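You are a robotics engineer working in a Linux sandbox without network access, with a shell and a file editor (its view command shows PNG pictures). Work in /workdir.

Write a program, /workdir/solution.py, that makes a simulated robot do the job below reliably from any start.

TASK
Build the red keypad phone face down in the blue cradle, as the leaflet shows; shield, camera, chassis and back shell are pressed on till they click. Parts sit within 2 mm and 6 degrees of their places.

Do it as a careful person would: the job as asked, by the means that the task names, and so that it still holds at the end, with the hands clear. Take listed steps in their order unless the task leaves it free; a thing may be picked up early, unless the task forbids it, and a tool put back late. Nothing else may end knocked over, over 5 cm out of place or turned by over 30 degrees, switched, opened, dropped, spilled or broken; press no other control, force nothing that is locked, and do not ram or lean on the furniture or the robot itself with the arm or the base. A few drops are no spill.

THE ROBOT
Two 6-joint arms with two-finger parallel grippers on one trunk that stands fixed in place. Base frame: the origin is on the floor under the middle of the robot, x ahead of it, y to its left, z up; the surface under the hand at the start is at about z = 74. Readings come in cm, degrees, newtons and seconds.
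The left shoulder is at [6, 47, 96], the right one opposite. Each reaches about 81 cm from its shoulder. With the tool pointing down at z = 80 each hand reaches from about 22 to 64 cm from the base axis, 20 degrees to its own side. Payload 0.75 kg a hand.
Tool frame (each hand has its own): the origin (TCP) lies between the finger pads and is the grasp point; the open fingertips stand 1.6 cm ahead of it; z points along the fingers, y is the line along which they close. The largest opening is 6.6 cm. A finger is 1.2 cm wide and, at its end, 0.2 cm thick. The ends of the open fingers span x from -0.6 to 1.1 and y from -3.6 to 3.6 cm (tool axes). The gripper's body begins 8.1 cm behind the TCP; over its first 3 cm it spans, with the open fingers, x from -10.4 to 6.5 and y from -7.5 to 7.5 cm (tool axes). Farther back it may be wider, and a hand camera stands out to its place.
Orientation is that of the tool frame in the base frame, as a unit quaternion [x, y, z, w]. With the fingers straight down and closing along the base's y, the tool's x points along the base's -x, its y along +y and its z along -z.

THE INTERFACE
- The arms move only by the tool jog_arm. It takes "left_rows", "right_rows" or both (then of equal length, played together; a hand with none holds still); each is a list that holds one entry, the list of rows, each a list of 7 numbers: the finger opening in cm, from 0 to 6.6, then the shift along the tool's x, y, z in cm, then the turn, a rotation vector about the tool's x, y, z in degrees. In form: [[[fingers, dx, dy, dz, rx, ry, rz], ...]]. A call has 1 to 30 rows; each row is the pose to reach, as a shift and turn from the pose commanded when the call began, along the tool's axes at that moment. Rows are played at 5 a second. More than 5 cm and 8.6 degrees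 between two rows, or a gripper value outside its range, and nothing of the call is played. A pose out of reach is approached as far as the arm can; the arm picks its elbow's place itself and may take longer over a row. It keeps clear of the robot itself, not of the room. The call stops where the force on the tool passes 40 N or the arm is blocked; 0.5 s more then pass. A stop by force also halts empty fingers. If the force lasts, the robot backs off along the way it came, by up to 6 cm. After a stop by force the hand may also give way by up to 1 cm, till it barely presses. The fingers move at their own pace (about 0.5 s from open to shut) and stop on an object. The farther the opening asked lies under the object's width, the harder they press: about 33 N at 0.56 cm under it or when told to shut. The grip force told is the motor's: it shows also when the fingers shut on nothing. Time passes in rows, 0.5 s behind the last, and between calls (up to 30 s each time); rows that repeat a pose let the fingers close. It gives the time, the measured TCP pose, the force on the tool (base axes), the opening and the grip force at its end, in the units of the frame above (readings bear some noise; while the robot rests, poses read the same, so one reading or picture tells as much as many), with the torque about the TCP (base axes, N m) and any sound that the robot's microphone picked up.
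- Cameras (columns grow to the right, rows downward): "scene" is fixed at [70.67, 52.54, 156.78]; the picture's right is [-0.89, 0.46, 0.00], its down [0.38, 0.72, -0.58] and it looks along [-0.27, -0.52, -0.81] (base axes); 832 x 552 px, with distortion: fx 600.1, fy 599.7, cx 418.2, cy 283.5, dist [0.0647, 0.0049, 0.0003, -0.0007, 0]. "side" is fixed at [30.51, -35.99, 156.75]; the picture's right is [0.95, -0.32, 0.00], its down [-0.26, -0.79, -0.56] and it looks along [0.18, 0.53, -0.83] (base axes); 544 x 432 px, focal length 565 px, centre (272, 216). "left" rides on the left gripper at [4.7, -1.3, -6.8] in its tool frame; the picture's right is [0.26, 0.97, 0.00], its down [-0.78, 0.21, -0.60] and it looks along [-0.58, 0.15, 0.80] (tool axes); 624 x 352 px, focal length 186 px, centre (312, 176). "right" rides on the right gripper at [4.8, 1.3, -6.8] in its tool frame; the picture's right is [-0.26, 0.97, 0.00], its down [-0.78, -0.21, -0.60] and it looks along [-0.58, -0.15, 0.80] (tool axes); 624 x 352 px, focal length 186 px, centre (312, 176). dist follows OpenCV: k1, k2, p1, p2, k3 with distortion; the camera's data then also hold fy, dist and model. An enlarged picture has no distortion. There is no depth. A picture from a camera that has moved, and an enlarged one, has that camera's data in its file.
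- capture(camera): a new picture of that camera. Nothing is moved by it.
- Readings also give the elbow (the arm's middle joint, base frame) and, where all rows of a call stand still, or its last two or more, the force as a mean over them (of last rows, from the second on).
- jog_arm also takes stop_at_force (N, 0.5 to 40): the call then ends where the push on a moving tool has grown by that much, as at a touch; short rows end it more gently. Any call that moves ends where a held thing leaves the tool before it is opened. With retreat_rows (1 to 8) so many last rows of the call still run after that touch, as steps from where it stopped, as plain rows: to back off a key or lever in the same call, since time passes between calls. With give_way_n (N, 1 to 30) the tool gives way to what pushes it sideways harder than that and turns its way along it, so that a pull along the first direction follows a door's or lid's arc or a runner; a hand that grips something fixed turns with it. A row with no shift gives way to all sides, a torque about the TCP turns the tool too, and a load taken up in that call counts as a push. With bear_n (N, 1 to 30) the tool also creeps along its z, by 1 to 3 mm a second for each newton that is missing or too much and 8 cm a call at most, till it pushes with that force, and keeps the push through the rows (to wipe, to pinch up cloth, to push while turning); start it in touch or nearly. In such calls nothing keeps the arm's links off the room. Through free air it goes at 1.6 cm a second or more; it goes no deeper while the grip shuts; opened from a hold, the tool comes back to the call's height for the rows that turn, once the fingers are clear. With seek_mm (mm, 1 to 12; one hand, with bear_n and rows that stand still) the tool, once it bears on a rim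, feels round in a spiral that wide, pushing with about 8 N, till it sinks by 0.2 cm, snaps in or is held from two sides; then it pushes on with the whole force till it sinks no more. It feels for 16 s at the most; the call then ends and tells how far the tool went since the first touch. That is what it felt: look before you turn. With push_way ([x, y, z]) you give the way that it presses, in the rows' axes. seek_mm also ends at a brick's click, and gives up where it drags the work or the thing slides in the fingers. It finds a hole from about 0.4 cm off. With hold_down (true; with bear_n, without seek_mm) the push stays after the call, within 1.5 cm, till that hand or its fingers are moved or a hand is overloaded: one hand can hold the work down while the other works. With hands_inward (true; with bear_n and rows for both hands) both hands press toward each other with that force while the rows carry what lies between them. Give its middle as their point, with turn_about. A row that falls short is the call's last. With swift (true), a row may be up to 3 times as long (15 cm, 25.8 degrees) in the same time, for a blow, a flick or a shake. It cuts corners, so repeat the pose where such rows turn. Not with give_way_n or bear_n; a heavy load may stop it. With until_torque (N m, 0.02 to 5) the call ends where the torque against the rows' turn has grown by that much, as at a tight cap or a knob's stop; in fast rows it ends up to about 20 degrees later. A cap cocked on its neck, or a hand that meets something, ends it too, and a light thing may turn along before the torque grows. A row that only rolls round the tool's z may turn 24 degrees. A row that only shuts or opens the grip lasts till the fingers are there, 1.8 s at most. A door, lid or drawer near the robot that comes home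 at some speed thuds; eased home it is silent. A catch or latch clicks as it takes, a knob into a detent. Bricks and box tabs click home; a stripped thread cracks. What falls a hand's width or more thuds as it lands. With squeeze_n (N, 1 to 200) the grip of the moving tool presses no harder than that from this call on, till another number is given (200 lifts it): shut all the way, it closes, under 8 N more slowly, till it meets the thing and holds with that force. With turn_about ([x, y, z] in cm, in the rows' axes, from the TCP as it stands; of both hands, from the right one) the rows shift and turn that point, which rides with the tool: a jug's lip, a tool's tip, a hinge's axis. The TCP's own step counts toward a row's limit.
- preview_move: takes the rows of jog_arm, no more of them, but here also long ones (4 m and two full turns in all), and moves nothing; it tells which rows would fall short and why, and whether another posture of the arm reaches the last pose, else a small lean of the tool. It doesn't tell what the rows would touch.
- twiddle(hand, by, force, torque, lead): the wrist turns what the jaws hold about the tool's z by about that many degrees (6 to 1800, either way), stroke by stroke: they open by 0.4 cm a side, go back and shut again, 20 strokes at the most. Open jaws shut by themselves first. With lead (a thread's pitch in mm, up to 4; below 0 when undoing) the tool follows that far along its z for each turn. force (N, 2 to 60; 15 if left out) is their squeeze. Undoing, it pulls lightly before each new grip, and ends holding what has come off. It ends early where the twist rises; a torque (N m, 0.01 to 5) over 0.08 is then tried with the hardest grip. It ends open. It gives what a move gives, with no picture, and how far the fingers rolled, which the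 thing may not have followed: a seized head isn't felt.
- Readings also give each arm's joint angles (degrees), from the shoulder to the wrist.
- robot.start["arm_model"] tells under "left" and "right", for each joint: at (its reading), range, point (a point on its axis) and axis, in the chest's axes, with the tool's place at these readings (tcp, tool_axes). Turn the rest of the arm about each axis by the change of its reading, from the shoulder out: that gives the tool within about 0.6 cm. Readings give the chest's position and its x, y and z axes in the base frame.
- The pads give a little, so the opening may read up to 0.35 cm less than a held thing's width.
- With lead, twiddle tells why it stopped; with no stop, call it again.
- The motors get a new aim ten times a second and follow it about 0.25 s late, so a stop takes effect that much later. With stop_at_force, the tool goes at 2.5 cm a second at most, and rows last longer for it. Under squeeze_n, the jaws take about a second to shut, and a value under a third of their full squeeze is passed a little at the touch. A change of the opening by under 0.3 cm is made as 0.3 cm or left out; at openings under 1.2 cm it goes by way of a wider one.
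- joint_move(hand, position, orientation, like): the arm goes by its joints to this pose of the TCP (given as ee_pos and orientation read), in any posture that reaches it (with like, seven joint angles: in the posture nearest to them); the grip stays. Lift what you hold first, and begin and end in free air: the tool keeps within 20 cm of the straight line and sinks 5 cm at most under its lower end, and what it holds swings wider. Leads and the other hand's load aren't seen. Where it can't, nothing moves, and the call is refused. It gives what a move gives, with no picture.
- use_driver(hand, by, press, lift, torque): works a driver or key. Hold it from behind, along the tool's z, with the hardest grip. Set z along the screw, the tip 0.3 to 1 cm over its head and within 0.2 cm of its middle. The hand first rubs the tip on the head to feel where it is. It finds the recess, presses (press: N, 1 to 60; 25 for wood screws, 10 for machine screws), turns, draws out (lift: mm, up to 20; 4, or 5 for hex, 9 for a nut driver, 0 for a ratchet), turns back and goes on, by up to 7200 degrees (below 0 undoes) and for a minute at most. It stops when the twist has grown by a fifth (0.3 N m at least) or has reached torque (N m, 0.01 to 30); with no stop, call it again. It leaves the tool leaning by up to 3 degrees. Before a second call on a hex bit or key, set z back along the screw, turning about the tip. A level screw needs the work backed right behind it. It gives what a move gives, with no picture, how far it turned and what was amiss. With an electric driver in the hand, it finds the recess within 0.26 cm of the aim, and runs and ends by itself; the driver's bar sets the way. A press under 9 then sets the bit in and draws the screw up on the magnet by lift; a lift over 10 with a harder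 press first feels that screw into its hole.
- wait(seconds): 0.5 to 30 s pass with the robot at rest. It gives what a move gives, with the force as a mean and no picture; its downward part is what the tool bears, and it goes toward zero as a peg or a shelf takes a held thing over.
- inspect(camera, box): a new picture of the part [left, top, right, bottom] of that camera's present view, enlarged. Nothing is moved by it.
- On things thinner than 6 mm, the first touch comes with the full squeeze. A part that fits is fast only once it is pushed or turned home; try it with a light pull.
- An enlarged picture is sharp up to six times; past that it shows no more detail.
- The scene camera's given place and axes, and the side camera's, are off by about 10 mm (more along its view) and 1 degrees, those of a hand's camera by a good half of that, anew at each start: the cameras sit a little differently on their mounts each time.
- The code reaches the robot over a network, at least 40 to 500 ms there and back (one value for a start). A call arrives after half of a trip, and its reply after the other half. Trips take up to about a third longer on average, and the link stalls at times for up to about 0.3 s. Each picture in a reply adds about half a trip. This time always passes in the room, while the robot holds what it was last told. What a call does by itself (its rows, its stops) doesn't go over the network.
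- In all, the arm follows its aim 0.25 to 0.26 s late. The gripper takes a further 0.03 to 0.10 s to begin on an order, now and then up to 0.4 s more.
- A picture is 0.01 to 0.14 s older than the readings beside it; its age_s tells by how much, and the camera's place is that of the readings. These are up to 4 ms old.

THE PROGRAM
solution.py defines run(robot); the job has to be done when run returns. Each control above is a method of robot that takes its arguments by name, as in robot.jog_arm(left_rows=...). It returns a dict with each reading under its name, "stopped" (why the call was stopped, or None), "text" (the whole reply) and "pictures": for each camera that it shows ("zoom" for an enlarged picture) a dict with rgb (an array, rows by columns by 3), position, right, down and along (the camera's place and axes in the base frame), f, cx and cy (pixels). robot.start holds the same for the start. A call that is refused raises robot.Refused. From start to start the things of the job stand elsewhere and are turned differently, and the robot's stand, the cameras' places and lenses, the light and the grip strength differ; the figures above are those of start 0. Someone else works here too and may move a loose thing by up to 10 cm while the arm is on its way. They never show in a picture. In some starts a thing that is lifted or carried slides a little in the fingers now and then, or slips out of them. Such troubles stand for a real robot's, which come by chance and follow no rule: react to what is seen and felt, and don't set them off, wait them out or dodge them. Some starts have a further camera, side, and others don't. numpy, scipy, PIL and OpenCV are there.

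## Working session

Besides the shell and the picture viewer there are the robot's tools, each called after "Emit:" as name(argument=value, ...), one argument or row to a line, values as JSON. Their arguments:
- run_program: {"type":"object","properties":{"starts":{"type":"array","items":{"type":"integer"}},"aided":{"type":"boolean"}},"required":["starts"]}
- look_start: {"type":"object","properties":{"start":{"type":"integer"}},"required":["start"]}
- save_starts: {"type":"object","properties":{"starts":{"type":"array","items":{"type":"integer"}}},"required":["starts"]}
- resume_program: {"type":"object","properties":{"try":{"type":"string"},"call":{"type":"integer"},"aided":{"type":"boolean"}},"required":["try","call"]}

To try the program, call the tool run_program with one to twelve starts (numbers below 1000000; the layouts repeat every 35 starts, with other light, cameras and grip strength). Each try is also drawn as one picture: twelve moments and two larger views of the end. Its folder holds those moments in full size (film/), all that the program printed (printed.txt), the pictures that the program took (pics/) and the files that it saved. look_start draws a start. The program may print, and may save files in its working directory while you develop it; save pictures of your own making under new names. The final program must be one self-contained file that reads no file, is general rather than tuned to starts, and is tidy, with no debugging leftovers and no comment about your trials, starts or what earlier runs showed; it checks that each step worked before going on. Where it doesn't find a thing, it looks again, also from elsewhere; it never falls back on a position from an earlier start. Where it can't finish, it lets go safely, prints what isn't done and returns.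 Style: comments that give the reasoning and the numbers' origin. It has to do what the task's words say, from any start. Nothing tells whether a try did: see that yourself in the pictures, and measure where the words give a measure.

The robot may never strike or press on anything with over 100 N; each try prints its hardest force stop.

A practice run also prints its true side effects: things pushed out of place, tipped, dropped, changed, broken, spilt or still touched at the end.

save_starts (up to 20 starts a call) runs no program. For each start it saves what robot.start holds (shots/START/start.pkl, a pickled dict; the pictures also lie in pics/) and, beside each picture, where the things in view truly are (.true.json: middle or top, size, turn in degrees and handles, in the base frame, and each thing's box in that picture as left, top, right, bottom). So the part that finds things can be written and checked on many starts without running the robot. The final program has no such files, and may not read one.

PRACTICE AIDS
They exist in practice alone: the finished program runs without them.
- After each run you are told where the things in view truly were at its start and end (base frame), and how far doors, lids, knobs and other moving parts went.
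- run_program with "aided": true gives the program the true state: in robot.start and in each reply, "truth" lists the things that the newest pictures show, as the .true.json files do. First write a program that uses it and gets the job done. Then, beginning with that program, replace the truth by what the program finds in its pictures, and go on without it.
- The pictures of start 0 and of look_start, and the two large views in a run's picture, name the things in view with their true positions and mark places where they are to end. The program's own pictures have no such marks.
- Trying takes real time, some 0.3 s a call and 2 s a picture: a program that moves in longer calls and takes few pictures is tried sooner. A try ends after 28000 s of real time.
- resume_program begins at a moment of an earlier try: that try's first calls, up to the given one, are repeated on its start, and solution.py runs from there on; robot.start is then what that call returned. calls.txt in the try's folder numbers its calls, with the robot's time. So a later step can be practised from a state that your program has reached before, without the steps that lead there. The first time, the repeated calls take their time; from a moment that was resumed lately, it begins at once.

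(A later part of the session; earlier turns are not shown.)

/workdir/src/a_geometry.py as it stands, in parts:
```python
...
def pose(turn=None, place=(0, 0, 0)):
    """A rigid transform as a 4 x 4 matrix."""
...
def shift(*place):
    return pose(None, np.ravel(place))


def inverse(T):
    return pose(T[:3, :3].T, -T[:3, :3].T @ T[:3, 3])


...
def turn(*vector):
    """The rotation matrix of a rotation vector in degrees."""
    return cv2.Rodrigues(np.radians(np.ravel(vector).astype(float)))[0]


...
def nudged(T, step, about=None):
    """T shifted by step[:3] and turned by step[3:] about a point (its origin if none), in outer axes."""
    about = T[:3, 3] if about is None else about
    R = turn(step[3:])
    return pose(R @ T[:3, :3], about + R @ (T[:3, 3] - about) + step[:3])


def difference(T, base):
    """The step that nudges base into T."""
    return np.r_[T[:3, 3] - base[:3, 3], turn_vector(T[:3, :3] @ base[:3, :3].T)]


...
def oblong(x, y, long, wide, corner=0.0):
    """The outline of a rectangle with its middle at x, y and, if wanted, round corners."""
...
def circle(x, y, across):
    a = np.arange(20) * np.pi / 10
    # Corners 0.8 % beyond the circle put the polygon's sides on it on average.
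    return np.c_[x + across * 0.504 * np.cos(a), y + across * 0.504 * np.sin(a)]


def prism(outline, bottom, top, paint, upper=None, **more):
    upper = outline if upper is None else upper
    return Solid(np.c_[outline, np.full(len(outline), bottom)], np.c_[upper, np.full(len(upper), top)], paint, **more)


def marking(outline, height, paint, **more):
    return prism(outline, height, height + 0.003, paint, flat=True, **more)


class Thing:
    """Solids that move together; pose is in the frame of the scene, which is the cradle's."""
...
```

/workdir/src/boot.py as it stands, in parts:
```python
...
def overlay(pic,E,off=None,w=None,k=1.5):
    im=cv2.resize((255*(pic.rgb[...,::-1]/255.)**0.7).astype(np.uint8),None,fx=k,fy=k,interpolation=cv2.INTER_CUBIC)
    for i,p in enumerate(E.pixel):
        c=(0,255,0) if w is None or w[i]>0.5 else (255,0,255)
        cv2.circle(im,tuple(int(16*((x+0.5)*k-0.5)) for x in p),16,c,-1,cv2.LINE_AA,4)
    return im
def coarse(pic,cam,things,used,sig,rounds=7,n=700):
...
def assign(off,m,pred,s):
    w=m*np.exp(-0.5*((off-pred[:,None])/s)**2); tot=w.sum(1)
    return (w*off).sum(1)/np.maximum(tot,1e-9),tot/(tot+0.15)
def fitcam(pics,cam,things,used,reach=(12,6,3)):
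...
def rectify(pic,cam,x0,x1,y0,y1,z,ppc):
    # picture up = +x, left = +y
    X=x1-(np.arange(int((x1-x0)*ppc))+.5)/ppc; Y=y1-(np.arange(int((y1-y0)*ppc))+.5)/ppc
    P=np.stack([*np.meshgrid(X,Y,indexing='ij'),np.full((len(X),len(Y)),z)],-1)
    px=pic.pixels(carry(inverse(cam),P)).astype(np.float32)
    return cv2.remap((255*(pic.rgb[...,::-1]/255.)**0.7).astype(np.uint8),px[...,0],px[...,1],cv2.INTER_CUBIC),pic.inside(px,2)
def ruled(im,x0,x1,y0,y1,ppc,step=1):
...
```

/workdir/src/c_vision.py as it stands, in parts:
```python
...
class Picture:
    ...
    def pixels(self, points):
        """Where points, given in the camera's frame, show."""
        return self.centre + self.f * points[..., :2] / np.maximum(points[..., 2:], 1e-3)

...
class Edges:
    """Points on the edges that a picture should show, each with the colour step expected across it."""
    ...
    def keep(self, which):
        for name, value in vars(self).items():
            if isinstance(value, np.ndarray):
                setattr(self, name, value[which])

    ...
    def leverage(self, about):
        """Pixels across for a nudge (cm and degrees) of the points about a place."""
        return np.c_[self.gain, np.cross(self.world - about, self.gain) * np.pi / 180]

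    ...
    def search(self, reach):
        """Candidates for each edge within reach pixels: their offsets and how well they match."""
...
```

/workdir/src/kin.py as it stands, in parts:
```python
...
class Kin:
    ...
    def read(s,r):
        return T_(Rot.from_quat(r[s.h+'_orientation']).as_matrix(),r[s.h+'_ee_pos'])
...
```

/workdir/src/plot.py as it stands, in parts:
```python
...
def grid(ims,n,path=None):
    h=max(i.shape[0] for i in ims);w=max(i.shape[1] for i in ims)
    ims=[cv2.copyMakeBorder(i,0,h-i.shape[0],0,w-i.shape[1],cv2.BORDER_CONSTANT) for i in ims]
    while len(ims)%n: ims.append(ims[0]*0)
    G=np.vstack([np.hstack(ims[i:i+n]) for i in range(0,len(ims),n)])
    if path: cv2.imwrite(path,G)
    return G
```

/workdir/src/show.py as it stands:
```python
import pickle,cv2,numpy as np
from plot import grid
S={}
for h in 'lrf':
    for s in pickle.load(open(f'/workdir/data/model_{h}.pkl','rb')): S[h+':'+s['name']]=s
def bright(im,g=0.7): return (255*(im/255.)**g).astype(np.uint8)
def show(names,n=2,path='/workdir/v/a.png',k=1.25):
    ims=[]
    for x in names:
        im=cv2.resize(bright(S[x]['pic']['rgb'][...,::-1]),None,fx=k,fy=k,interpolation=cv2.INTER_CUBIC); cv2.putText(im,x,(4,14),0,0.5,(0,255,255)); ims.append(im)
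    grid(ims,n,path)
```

View /workdir/v/a.png

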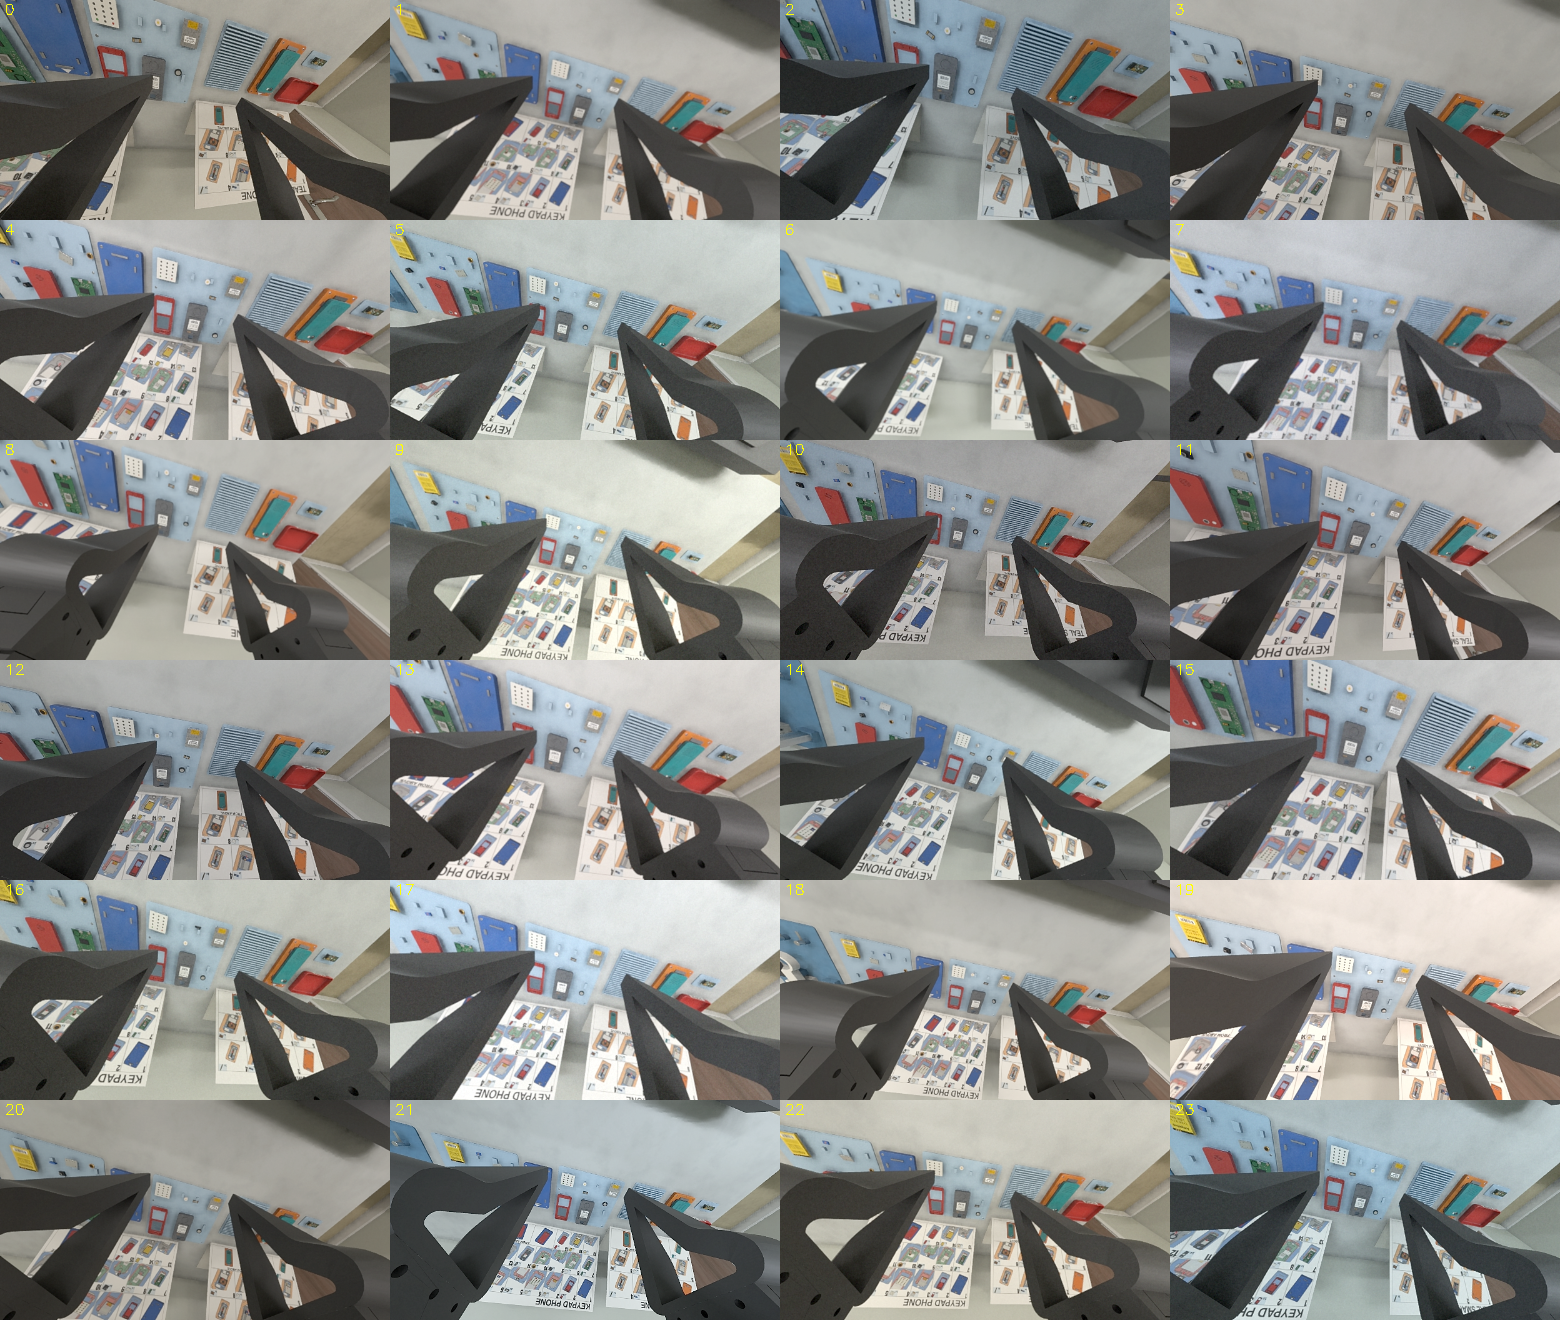

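```bash
cd /workdir/src
cat > /tmp/t3.py <<'E'
import sys; sys.path.insert(0,'/workdir/src')
from boot import *; from show import S; from plot import grid
import pickle
cams=pickle.load(open('/tmp/cams.pkl','rb'))
def B(n,x,y,l,w,h,paint,r=0,z0=0): return Thing(n,[prism(oblong(0,0,l,w,r),z0,h,paint)],shift(x,y,75.1))
L=[B('housing',53,10,12.4,5.4,.4,'red',.7),B('chassis',53,19,12.4,5.4,.95,'grey',.7),B('display',40.3,26.5,5,4,.4,'steel'),B('keypad',40.5,10,4.2,4.4,.6,'white',z0=.3),
   B('board',53,-10,11.4,4.7,.12,'green'),B('shell',53,-19,12.4,5.4,.8,'red',.7),B('battery',40.5,-24.2,5.4,3.6,.6,'yellow'),Thing('mat',[prism(oblong(47,0,30,70),74,74.4,'mat',trust=0)])]
def rd(k): return shift(0,-12 if k[0]=='l' else 3,0)@Picture(S[k]['pic']).read_pose
D=cams['l:chassis_0_full']@inverse(rd('l:chassis_0_full'))
for k in ['l:housing_0_full','l:cradle_0_full','l:keypad_0_full','l:ear_0_full','l:display_0_full','l:speaker_0_full']:
    p=Picture(S[k]['pic']); c=D@rd(k)
    c=coarse(p,c,L,range(7),[.4,.4,.4,1.5,1.5,1.5]); c,q=fitcam([p],c,L,range(7)); print(k,difference(c,rd(k)),q); cams[k]=c
pickle.dump(cams,open('/tmp/cams.pkl','wb'))
def mosaic(keys,box,z,ppc):
    acc=None
    for k in keys:
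        im,m=rectify(Picture(S[k]['pic']),cams[k],*box,z,ppc)
        w=m*(1e-3+(np.clip(im.max(2)/120.,0,1))**8)*1/(1e-3+0)
        p=Picture(S[k]['pic'])
        if acc is None: acc=im.copy(); W=w
        else:
            b=w>W*1.3; acc[b]=im[b]; W=np.where(b,w,W)
    return ruled(acc,*box,ppc,2)
a=mosaic(['l:cradle_0_full','l:housing_0_full','l:lamp_0_full','l:chassis_0_full','l:display_0_full','l:speaker_0_full'],(33,63,-6,33),74.4,20)
b=mosaic(['r:board_0_full','r:mic_0_full','r:shell_0_full','r:cradle_0_full'],(33,63,-33,6),74.4,20)
cv2.imwrite('/workdir/v/a.png',np.hstack([a,b]))
E
python /tmp/t3.py
```

```text
l:housing_0_full [-0.583 -2.876 -0.031  3.849 -3.554 -5.068] (np.float64(0.5305577034924713), np.float64(0.6386118407848409))
l:cradle_0_full [-1.087 -2.489  0.119  3.111 -5.21  -5.734] (np.float64(0.3444316168144803), np.float64(0.7590739591710411))
l:keypad_0_full [-0.573 -2.736 -0.148  1.974 -3.479 -6.484] (np.float64(0.7050481937249945), np.float64(0.40800766586907045))
l:ear_0_full [-0.463 -2.639 -0.19   1.897 -2.722 -6.634] (np.float64(0.6008679536679407), np.float64(0.5708303085800789))
l:display_0_full [-0.345 -2.758 -0.521  1.874 -0.846 -7.216] (np.float64(0.7270323776005647), np.float64(0.40277660707758584))
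l:speaker_0_full [-0.204 -2.911 -0.372  3.142 -1.504 -6.342] (np.float64(0.5272153326719786), np.float64(0.37990436251719506))
```

View /workdir/v/a.png

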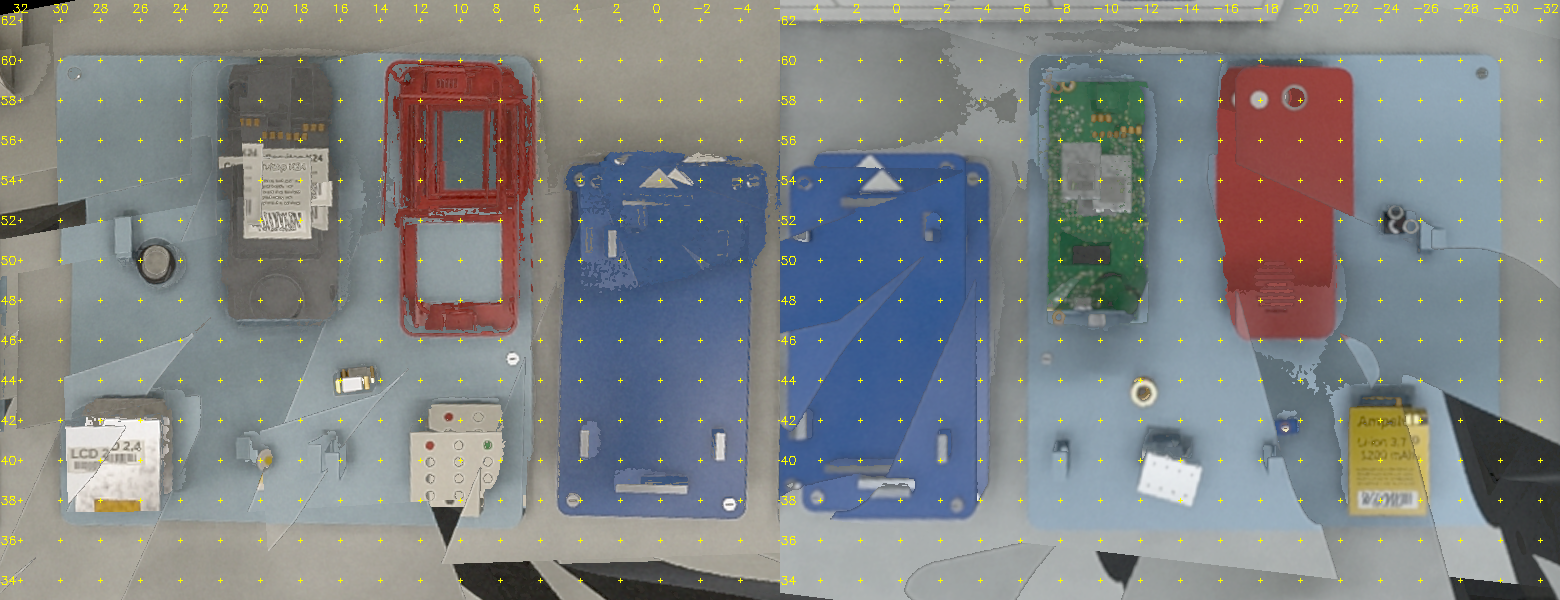

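```bash
cd /workdir/src && python -c "
from show import *
show(['l:cradle_0_0','l:cradle_0_2','l:cradle_1_0','l:cradle_2_0','l:cradle_2_2','l:cradle_2_full'],k=1.25)"
```

```text
(no output)
```

View /workdir/v/a.png

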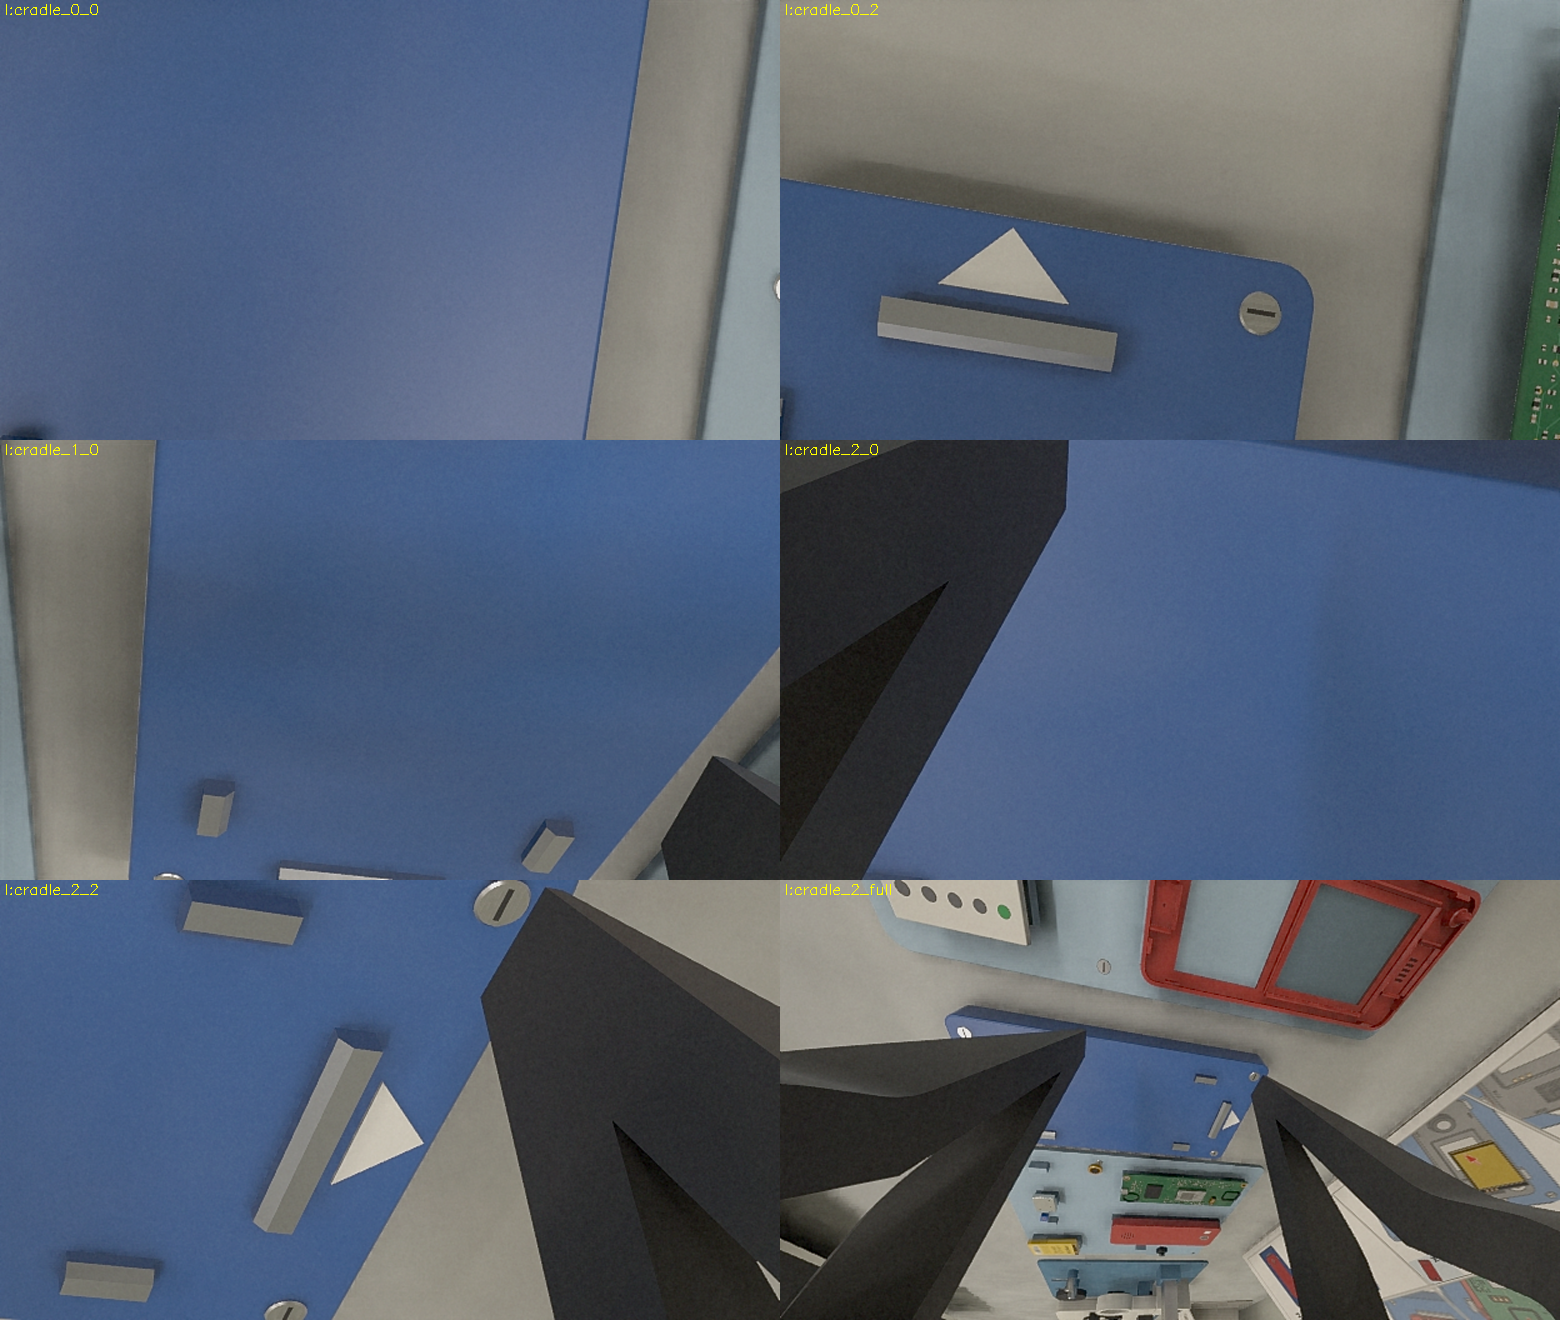

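```bash
cd /workdir/src && cat > /tmp/t4.py <<'E'
import sys; sys.path.insert(0,'/workdir/src')
from boot import *; from show import S; from plot import grid
import pickle
cams=pickle.load(open('/tmp/cams.pkl','rb'))
ims=[]
for k in ['l:cradle_0_full','l:keypad_0_full','r:cradle_0_full','r:board_0_full']:
    box=(36,56,-5.5,5.5); im,m=rectify(Picture(S[k]['pic']),cams[k],*box,75.5,35); ims.append(ruled(im,*box,35))
cv2.imwrite('/workdir/v/a.png',np.hstack(ims))
E
python /tmp/t4.py
```

```text
(no output)
```

View /workdir/v/a.png

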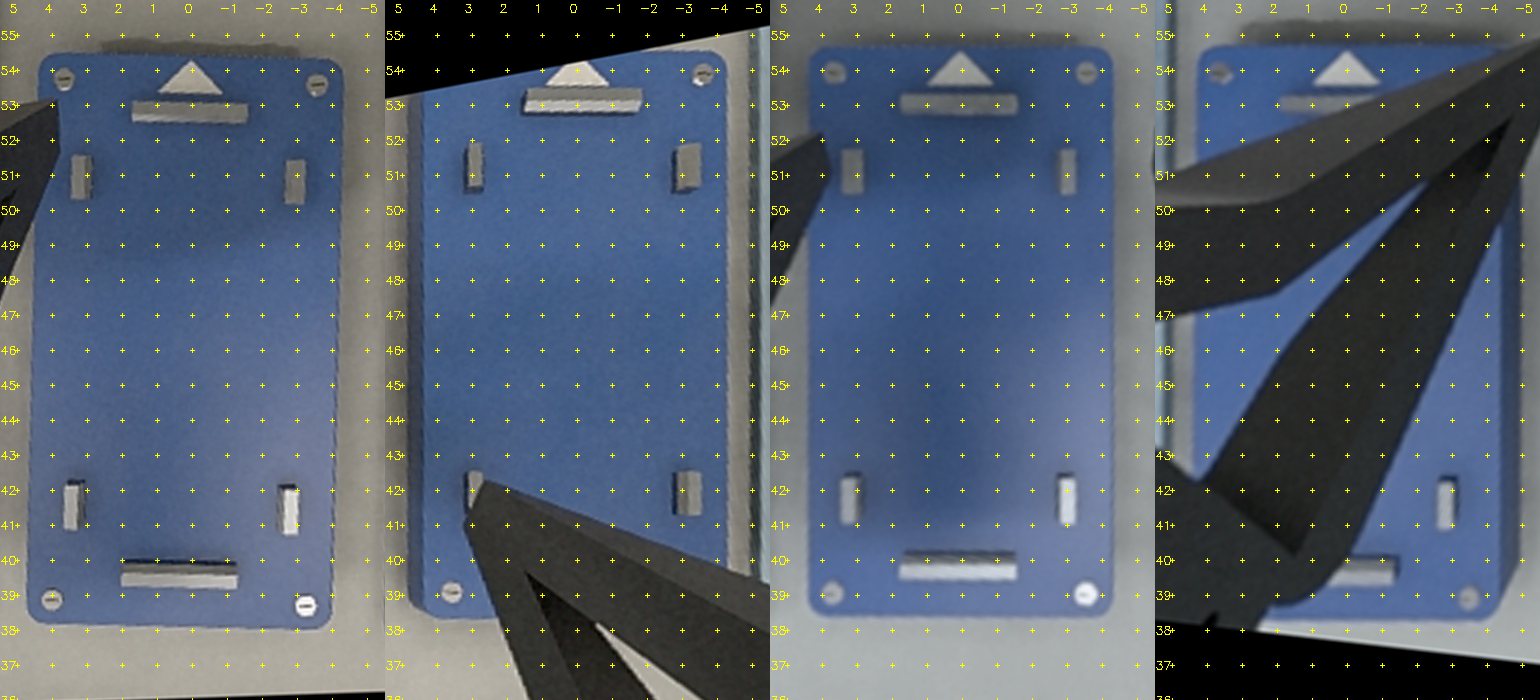

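```bash
cd /workdir/src && cat > b_models.py <<'E'
from a_geometry import *

# ------------------------------------------------------------------ models
# Sizes are in cm, measured in enlarged hand-camera pictures from several sides. Each part's origin is under
# its middle, with x toward the phone's top. The scene's origin is on the table under the cradle's middle.

# Colour of a level face in the usual light, and how far its brightness may stray (metal mirrors the room).
PAINTS = {
    "table": ((150, 150, 148), 0.3), "mat": ((128, 150, 165), 0.3), "blue": ((45, 70, 135), 0.3),
    "red": ((140, 35, 32), 0.3), "green": ((30, 90, 45), 0.3), "grey": ((72, 72, 74), 0.3),
    "black": ((28, 28, 30), 0.45), "finger": ((38, 38, 38), 0.5), "white": ((200, 198, 190), 0.3),
    "yellow": ((195, 170, 25), 0.3), "gold": ((175, 130, 35), 0.35), "steel": ((150, 150, 150), 0.7),
    "glass": ((65, 82, 90), 0.4), "guide": ((105, 108, 112), 0.5), "key": ((55, 55, 55), 0.4)}
SIDES = (1, -1)


def block(x, y, long, wide, bottom, top, paint, corner=0, **more):
    return prism(oblong(x, y, long, wide, corner), bottom, top, paint, **more)


def disc(x, y, across, bottom, top, paint, **more):
    return prism(circle(x, y, across), bottom, top, paint, **more)


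def bench():
    top, mat = 1.500, 0.4
    solids = [block(0, 0, 16.200, 8.600, 0, top, "blue", 0.700),
              marking(np.array([[8.000, 0], [7.000, 0.900], [7.000, -0.900]]), top, "white")]
    for a in SIDES:
        solids.append(block(a * 6.450, 0, 0.450, 3.200, top, top + 0.300, "guide", trust=0.2))
        for b in SIDES:
            solids.append(block(a * 4.600, b * 2.950, 1.200, 0.450, top, top + 0.300, "guide", trust=0.2))
            solids.append(disc(a * 7.450, b * 3.600, 0.600, top, top + 0.030, "steel"))
    solids += [block(2.000, 18.200, 23.500, 23.800, 0, mat, "mat", 1.000), block(2.000, -18.200, 23.500, 23.800, 0, mat, "mat", 1.000),
               disc(-1.400, 7.350, 0.600, mat, mat + 0.03, "steel"), disc(-1.400, -7.350, 0.600, mat, mat + 0.03, "steel"),
               disc(12.800, 29.200, 0.600, mat, mat + 0.03, "steel"), disc(12.800, -29.200, 0.600, mat, mat + 0.03, "steel")]
    return solids


def housing():
    return [block(0, 0, 12.4, 5.4, 0, 0.400, "red", 0.700)]


def display():
    return [block(0, 0, 5.0, 4.0, 0, 0.400, "steel")]


def keypad():
    return [block(0, 0, 4.2, 4.4, 0.300, 0.600, "white")]


def board():
    return [block(0, 0, 11.4, 4.7, 0, 0.120, "green")]


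def chassis():
    return [block(0, 0, 12.4, 5.4, 0, 0.950, "grey", 0.700)]


def battery():
    return [block(0, 0, 5.4, 3.6, 0, 0.600, "yellow")]


def shell():
    return [block(0, 0, 12.4, 5.4, 0, 0.800, "red", 0.700)]
E
cat > ba.py <<'E'
# dev: bundle adjustment of the literals in b_models.py that have three decimals
import ast,re,pickle,os,scipy.sparse as sp
from boot import *; from show import S; from plot import grid
SRC='/workdir/src/b_models.py'; STATE='/workdir/data/ba.pkl'
class Lits:
    def __init__(s,src=SRC):
        s.src=src; s.text=open(src).read(); tree=ast.parse(s.text); s.items=[]; L=s.text.split('\n')
        class V(ast.NodeTransformer):
            def visit_Constant(v,n):
                if isinstance(n.value,float) and re.fullmatch(r'\d+\.\d{3}',L[n.lineno-1][n.col_offset:n.end_col_offset]):
                    s.items.append((v.fn,n.lineno,n.col_offset,n.end_col_offset,n.value))
                    return ast.parse(f'_P[{len(s.items)-1}]',mode='eval').body
                return n
        for f in tree.body:
            if isinstance(f,ast.FunctionDef): v=V(); v.fn=f.name; v.visit(f)
        s.p=np.array([i[4] for i in s.items]); s.p0=s.p.copy(); s.env={'_P':s.p}
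        exec(compile(ast.fix_missing_locations(tree),src,'exec'),s.env)
    def build(s,n): return s.env[n]()
    def save(s):
        L=s.text.split('\n')
        for (f,l,a,b,_),v in sorted(zip(s.items,s.p),key=lambda t:(-t[0][1],-t[0][2])): L[l-1]=L[l-1][:a]+f'{v:.3f}'+L[l-1][b:]
        open(s.src,'w').write('\n'.join(L))
def P_(x,y,z,yaw=0): return pose(turn(0,0,yaw),(x,y,z))
ORG={'l':np.array([46.5,12,74]),'r':np.array([46.5,-3,74])}
def truth(h):
    import json,glob
    out={}
    for f in glob.glob(f"/workdir/shots/{0 if h=='l' else 1}/pics/*.true.json"):
        for t in json.load(open(f))['things']:
            if t['name'] in NAMES: out[NAMES[t['name']]]=P_(*(np.r_[t['centre'][:2],t['foot_top_z'][0]]-ORG[h]),t['yaw']+90)
    out['bench']=np.eye(4); return out
NAMES={'front housing':'housing','display module':'display','rubber keypad':'keypad','earpiece capsule':'earpiece','blue microphone':'microphone','green main board':'board','processor shield':'shield','camera module':'camera','brass buzzer motor':'buzzer','grey chassis':'chassis','round loudspeaker':'loudspeaker','white torch lamp':'lamp','yellow battery':'battery','red back shell':'shell'}
VIEWS={}
for k in S:
    if k[0]!='f': VIEWS.setdefault(k.rsplit('_',1)[0],[]).append(k)
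PIC={k:Picture(S[k]['pic']) for v in VIEWS.values() for k in v}
def rd(k): return shift(-ORG[k[0]])@PIC[k].read_pose
def load():
    return pickle.load(open(STATE,'rb')) if os.path.exists(STATE) else dict(D={},poses={h:truth(h) for h in 'lr'})
def cam(st,k): return st['D'][k.rsplit('_',1)[0]]@rd(k)
def things(lit,st,h):
    return [Thing(n,lit.build(n),st['poses'][h][n]) for n in ['bench',*NAMES.values()] if n in lit.env and n in st['poses'][h]]
def fingermask(h):
    g=np.stack([PIC[k].soft.max(2) for k in PIC if k[0]==h and k.endswith('full')])
    return cv2.dilate((np.percentile(g,90,0)<85).astype(np.uint8),np.ones((7,7)))
FM={h:fingermask(h) for h in 'lr'}
def edges(k,c,L,**kw):
    E=Edges(PIC[k],c,L,range(len(L)),**kw); full=PIC[k.rsplit('_',1)[0]+'_full']
    px=np.clip(full.pixels(E.seen).astype(int),0,full.size-1); E.keep(FM[k[0]][px[:,1],px[:,0]]==0); return E
def adjust(lit,st,reaches,views=None,sig=0.1,only=None):
    views=views or list(st['D'])
    for R in reaches:
        L={h:things(lit,st,h) for h in 'lr'}; np_=len(lit.p); dE={}
        for i,it in enumerate(lit.items):
            if it[0] in ('bench',*NAMES.values()) and (only is None or it[0] in only):
                a=Thing('',lit.build(it[0])).ends; lit.p[i]+=1e-4; b=Thing('',lit.build(it[0])).ends; lit.p[i]-=1e-4
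                dE.setdefault(it[0],[]).append((i,(b-a)/1e-4))
        col={}; n=np_
        for v in views: col[v]=n; n+=6
        for h in 'lr':
            for t in L[h][1:]: col[h,t.name]=n; n+=6
        Js=[];offs=[];ms=[];Ws=[];tag=[]
        for v in views:
            for k in VIEWS[v]:
                c=cam(st,k); E=edges(k,c,L[v[0]],spacing=5,most=900)
                if not len(E.thing): continue
                z=PIC[k].f/186; off,m=E.search(int(max(2,R*z**0.7))); J=np.zeros((len(off),n),np.float32)
                J[:,col[v]:col[v]+6]=-E.leverage(cam(st,v+'_full')[:3,3])
                for j,t in enumerate(L[v[0]]):
                    w=E.thing==j
                    if not w.any(): continue
                    if j: J[w,col[v[0],t.name]:col[v[0],t.name]+6]=E.leverage(t.pose[:3,3])[w]
                    g=E.gain[w]@t.pose[:3,:3]; a=E.along[w,None]
                    for i,d in dE.get(t.name,[]): J[w,i]=np.sum(g*(d[E.edge[w],0]*(1-a)+d[E.edge[w],1]*a),1)
                Js.append(sp.csr_matrix(J)); offs.append(off); ms.append(m); Ws.append(E.weight); tag.append(np.full(len(off),z**0.7))
        J=sp.vstack(Js).astype(float); off,m,W,Z=np.vstack(offs),np.vstack(ms),np.concatenate(Ws),np.concatenate(tag)
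        pr=np.zeros(n); r0=np.zeros(n); pr[:np_]=1/sig**2; r0[:np_]=lit.p0-lit.p
        for v in views: pr[col[v]:col[v]+6]=[1,1,1,.1,.1,.1]
        for h in 'lr':
            T=truth(h)
            for t in L[h][1:]: c=col[h,t.name]; pr[c:c+6]=1/np.array([.03,.03,.01,.02,.02,.4])**2; r0[c:c+6]=difference(T[t.name],t.pose)
        d=np.zeros(n)
        for s in np.geomspace(max(R/2,.9),0.7,5):
            t,w=assign(off,m,J@d,(s*Z**0.5)[:,None]); ww=w*W*0.3/Z**.5
            H=(J.multiply(ww[:,None]).T@J).toarray()+np.diag(pr); d=np.linalg.solve(H,J.T@(ww*t)+pr*r0)
        lit.p+=d[:np_]; lit.sd=np.sqrt(np.diag(np.linalg.inv(H)))[:np_]
        for v in views: c=cam(st,v+'_full'); st['D'][v]=nudged(c,d[col[v]:col[v]+6])@inverse(c)@st['D'][v]
        for h in 'lr':
            for x in L[h][1:]: st['poses'][h][x.name]=nudged(x.pose,d[col[h,x.name]:col[h,x.name]+6])
        print('R',R,'n',len(W),'found %.3f rms %.3f'%((w*W).sum()/W.sum(),np.sqrt(np.sum(ww*(t-J@d)**2)/ww.sum())))
def save(lit,st): lit.save(); pickle.dump(st,open(STATE,'wb'))
def look(lit,st,keys,n=2,k=1.25,path='/workdir/v/a.png'):
    ims=[]
    for x in keys:
        E=edges(x,cam(st,x),things(lit,st,x[0]),spacing=5,most=900); w=None
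        if len(E.thing): off,m=E.search(3); w=assign(off,m,np.zeros(len(m)),1.2)[1]
        ims.append(cv2.putText(overlay(PIC[x],E,w=w,k=k),x,(4,14),0,.5,(0,255,255)))
    grid(ims,n,path)
def flat(st,k,name,z,ppc,box,step=.5):
    im,_=rectify(PIC[k],inverse(st['poses'][k[0]][name])@cam(st,k),*box,z,ppc); return ruled(im,*box,ppc,step)
E
cat > /tmp/t5.py <<'E'
import sys; sys.path.insert(0,'/workdir/src')
from ba import *
lit=Lits(); st=load(); cams=pickle.load(open('/tmp/cams.pkl','rb'))
for k,c in cams.items(): st['D'][k.rsplit('_',1)[0]]=shift(-46.5,0,-74)@c@inverse(rd(k))
for v in VIEWS:
    h=v[0]; L=things(lit,st,h); k=v+'_full'; best=None
    starts=[st['D'][v]] if v in st['D'] else []
    starts+=[st['D'][u] for u in list(st['D']) if u[0]==h and u[-1]==v[-1]][-2:]
    base=st['D']['l:housing_0' if h=='l' else 'r:board_0']
    for D in starts+[base,base,base]:
        c=D@rd(k)
        for sg in (1,.5): c=coarse(PIC[k],c,L,range(len(L)),np.array([.6,.6,.6,2.5,2.5,2.5])*sg)
        c,q=fitcam([PIC[k]],c,L,range(len(L)))
        if best is None or q[0]>best[1][0]: best=c,q
    c,q=best; st['D'][v]=c@inverse(rd(k)); print(v,np.round(difference(c,rd(k)),2),np.round(q,2))
pickle.dump(st,open(STATE,'wb'))
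E
time python /tmp/t5.py
```

```text
l:cradle_0 [-0.95 -2.6   0.07  3.17 -5.52 -4.38] [0.49 0.72]
l:housing_0 [-0.6  -2.88 -0.05  3.83 -3.58 -5.05] [0.54 0.67]
l:chassis_0 [-0.54 -2.73 -0.25  3.14 -2.93 -5.73] [0.48 0.78]
l:speaker_0 [-0.26 -2.97 -0.3   3.43 -1.58 -6.3 ] [0.54 0.62]
l:display_0 [-0.4  -2.82 -0.44  2.2  -0.95 -7.09] [0.71 0.64]
l:lamp_0 [-0.47 -2.79 -0.3   2.1  -2.02 -6.88] [0.64 0.69]
l:ear_0 [-0.51 -2.87 -0.2   2.7  -2.84 -6.56] [0.56 0.56]
l:keypad_0 [-0.6  -2.76 -0.17  2.02 -3.62 -6.46] [0.66 0.55]
l:cradle_1 [ 0.22 -1.19 -0.98  4.1  -6.51 -3.48] [0.51 0.61]
l:housing_1 [ 0.36 -1.34 -0.75  4.98 -4.67 -4.13] [0.42 0.66]
l:chassis_1 [ 0.42 -1.18 -0.53  5.1  -3.04 -4.91] [0.5  0.69]
l:speaker_1 [ 0.4  -1.15 -0.54  4.81 -2.65 -5.31] [0.41 0.54]
l:display_1 [ 0.5  -1.01 -0.46  3.92 -2.36 -5.93] [0.35 0.56]
l:lamp_1 [ 0.51 -1.04 -0.78  3.25 -3.87 -5.91] [0.37 0.53]
l:ear_1 [ 0.42 -1.1  -0.73  3.6  -4.15 -5.47] [0.43 0.52]
l:keypad_1 [ 0.45 -1.22 -0.8   3.51 -4.76 -5.15] [0.42 0.59]
l:cradle_2 [-0.32 -1.64 -0.46  6.85 -4.29 -2.69] [0.67 0.59]
l:housing_2 [-0.25 -1.65 -0.32  7.44 -2.78 -3.15] [0.55 0.47]
l:chassis_2 [-0.28 -1.56 -0.02  7.77 -1.57 -3.28] [0.6  0.61]
l:speaker_2 [-0.14 -1.44 -0.05  7.28 -0.73 -4.15] [0.6  0.81]
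l:display_2 [-0.07 -1.18 -0.22  6.16 -0.24 -5.17] [0.51 0.78]
l:lamp_2 [-0.04 -1.14 -0.13  6.11 -0.98 -5.26] [0.54 0.69]
l:ear_2 [-0.1  -1.38 -0.27  6.49 -1.81 -4.68] [0.58 0.57]
l:keypad_2 [-0.1  -1.35 -0.4   5.89 -2.72 -4.76] [0.58 0.52]
r:cradle_0 [ 0.7   0.08  1.8  -2.32 -0.75  0.52] [0.49 0.63]
r:board_0 [ 0.72  0.11  1.76 -2.38 -0.49  0.8 ] [0.46 0.56]
r:shell_0 [ 0.82  0.12  1.72 -2.29 -0.04  1.02] [0.56 0.56]
r:camera_0 [ 0.88  0.11  1.69 -2.24  0.26  1.13] [0.53 0.69]
r:battery_0 [ 0.89  0.04  1.78 -2.04 -0.37  1.08] [0.67 0.76]
r:mic_0 [ 0.92  0.14  1.87 -2.31 -0.34  1.07] [0.62 0.64]
r:shield_0 [ 0.84  0.11  1.87 -2.27 -0.65  0.94] [0.64 0.55]
r:buzzer_0 [ 0.83  0.12  1.84 -2.3  -0.66  0.98] [0.55 0.54]
r:cradle_1 [-1.39  0.28  0.61 -1.38 -0.89  1.1 ] [0.52 0.71]
r:board_1 [-1.49  0.37  0.6  -1.57 -0.78  1.29] [0.51 0.65]
r:shell_1 [-1.49  0.45  0.73 -1.66 -0.18  1.24] [0.63 0.6 ]
r:camera_1 [-1.46  0.31  0.75 -1.44  0.02  1.58] [0.6  0.61]
r:battery_1 [-1.41  0.25  0.78 -1.29 -0.11  1.59] [0.43 0.62]
r:mic_1 [-1.32  0.66  0.75 -1.72 -0.27  1.01] [0.42 0.75]
r:shield_1 [-1.32  0.32  0.67 -1.3  -0.57  1.39] [0.41 0.66]
r:buzzer_1 [-1.32  0.42  0.69 -1.51 -0.46  1.2 ] [0.44 0.67]
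r:cradle_2 [-0.13 -1.48  0.97 -1.43  0.17  1.28] [0.7  0.71]
r:board_2 [-0.15 -1.49  1.03 -1.37  0.31  1.56] [0.59 0.73]
r:shell_2 [-0.07 -1.42  1.1  -1.36  0.68  1.7 ] [0.57 0.79]
r:camera_2 [-0.1  -1.4   1.25 -1.35  0.49  1.97] [0.51 0.88]
r:battery_2 [ 0.05 -1.5   1.08 -1.01  1.23  2.14] [0.46 0.72]
r:mic_2 [ 0.07 -1.5   1.07 -1.1   1.26  2.11] [0.52 0.73]
r:shield_2 [ 0.01 -1.46  0.98 -1.1   0.82  1.96] [0.54 0.69]
r:buzzer_2 [-0.11 -1.44  0.94 -1.15  0.5   1.79] [0.59 0.64]
real	0m29.560s
user	0m56.972s
sys	0m0.515s
```

```bash
cd /workdir/src && cat > /tmp/t6.py <<'E'
import sys; sys.path.insert(0,'/workdir/src')
from ba import *
lit=Lits(); st=load()
adjust(lit,st,[5,4,3,2],sig=.2); save(lit,st)
ims=[flat(st,k,'housing',z,90,(-6.6,6.6,-3,3)) for k,z in [('l:housing_0_all',.2),('l:housing_1_all',.2),('l:housing_2_all',.2)]]
cv2.imwrite('/workdir/v/a.png',np.hstack(ims))
E
time python /tmp/t6.py; sed -n '/^def bench/,$p' b_models.py | grep -E '[0-9]\.[0-9]{3}'
```

```text
R 5 n 71111 found 0.710 rms 0.483
R 4 n 71140 found 0.715 rms 0.464
R 3 n 71218 found 0.715 rms 0.457
R 2 n 71259 found 0.714 rms 0.451
    top, mat = 1.379, 0.4
    solids = [block(0, 0, 16.359, 8.750, 0, top, "blue", 0.571),
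              marking(np.array([[8.075, 0], [7.126, 0.927], [7.126, -0.912]]), top, "white")]
        solids.append(block(a * 6.514, 0, 0.492, 3.208, top, top + 0.359, "guide", trust=0.2))
            solids.append(block(a * 4.612, b * 3.065, 1.213, 0.369, top, top + 0.362, "guide", trust=0.2))
            solids.append(disc(a * 7.427, b * 3.602, 0.562, top, top + 0.091, "steel"))
    solids += [block(1.979, 18.215, 23.540, 23.554, 0, mat, "mat", 0.789), block(1.979, -18.217, 23.573, 23.574, 0, mat, "mat", 0.813),
               disc(-1.280, 7.394, 0.585, mat, mat + 0.03, "steel"), disc(-1.285, -7.401, 0.580, mat, mat + 0.03, "steel"),
               disc(12.838, 29.041, 0.561, mat, mat + 0.03, "steel"), disc(12.841, -29.062, 0.575, mat, mat + 0.03, "steel")]
    return [block(0, 0, 12.4, 5.4, 0, 0.337, "red", 0.697)]
    return [block(0, 0, 5.0, 4.0, 0, 0.395, "steel")]
    return [block(0, 0, 4.2, 4.4, 0.148, 0.546, "white")]
    return [block(0, 0, 11.4, 4.7, 0, 0.065, "green")]
    return [block(0, 0, 12.4, 5.4, 0, 0.924, "grey", 0.694)]
    return [block(0, 0, 5.4, 3.6, 0, 0.511, "yellow")]
    return [block(0, 0, 12.4, 5.4, 0, 0.737, "red", 0.692)]
real	0m7.804s
user	0m7.879s
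sys	0m0.553s
```

View /workdir/v/a.png

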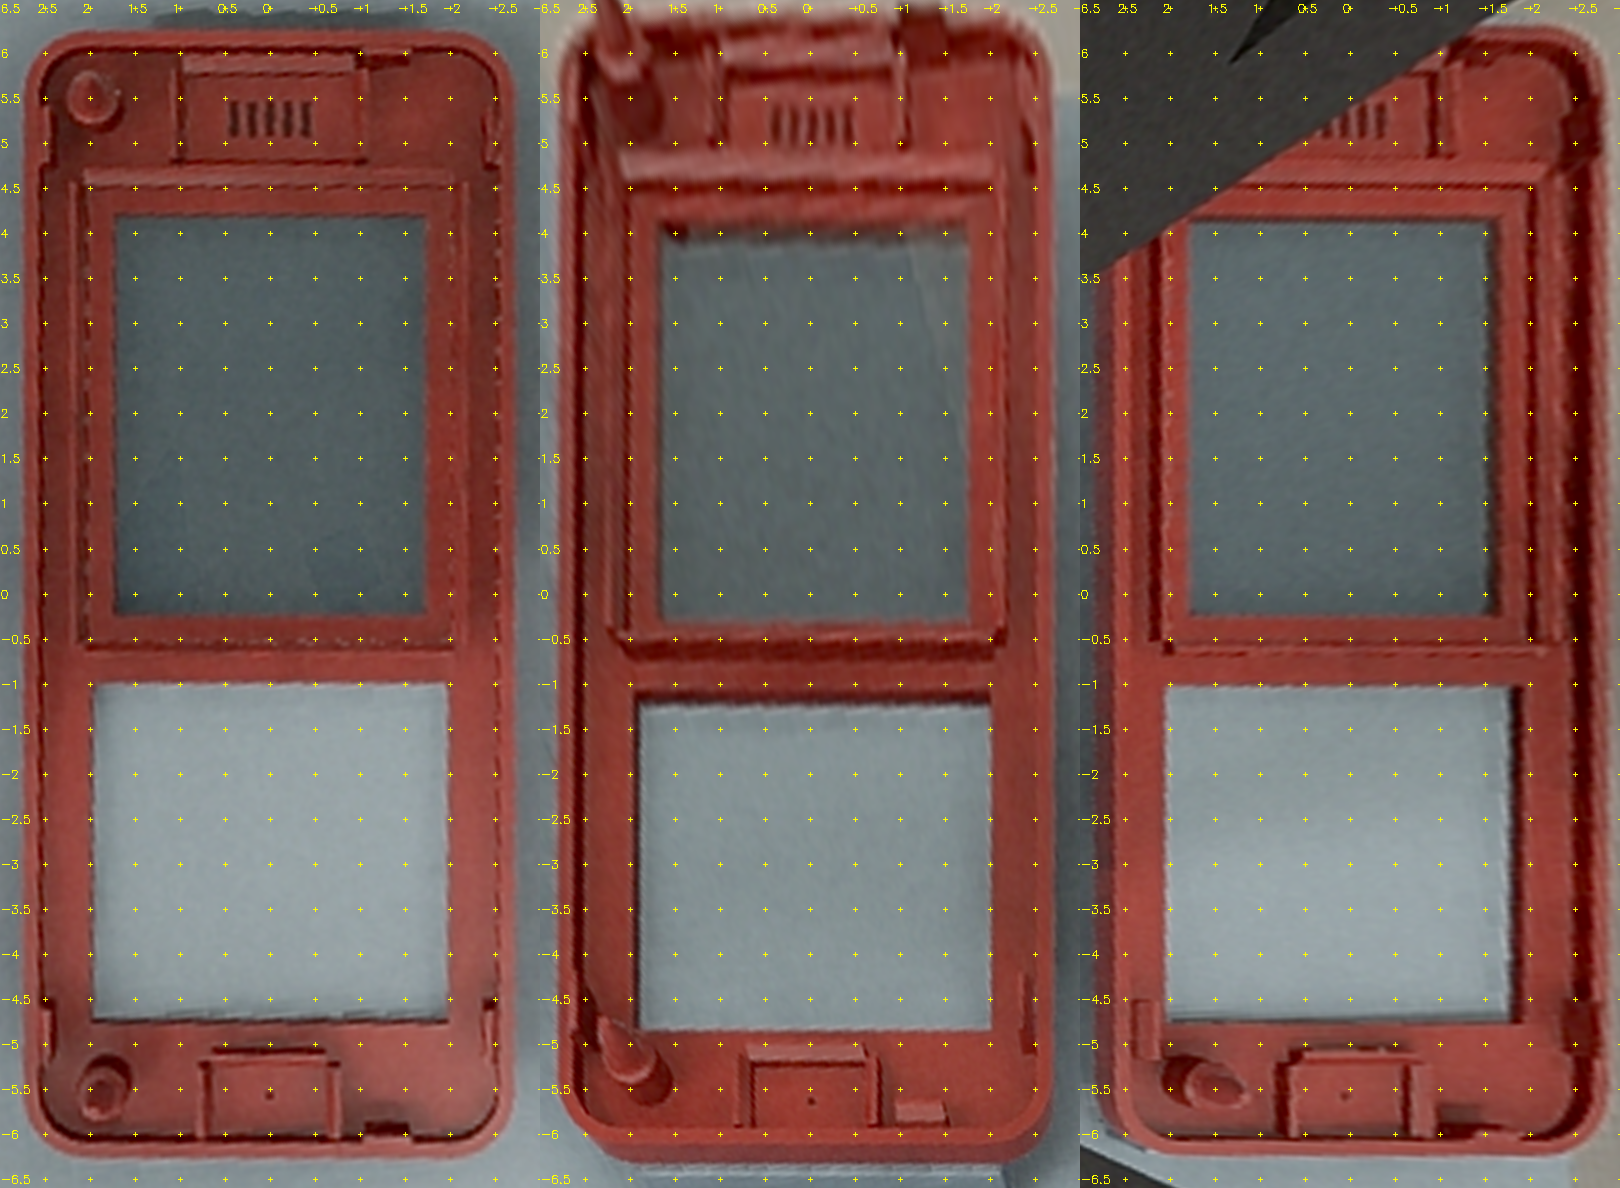

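```bash
cd /workdir/src && python -c "
from show import *
show(['l:housing_1_0','l:housing_1_2','l:housing_2_0','l:housing_2_2','l:housing_0_0','l:housing_0_2'],k=1.25)"
```

```text
(no output)
```

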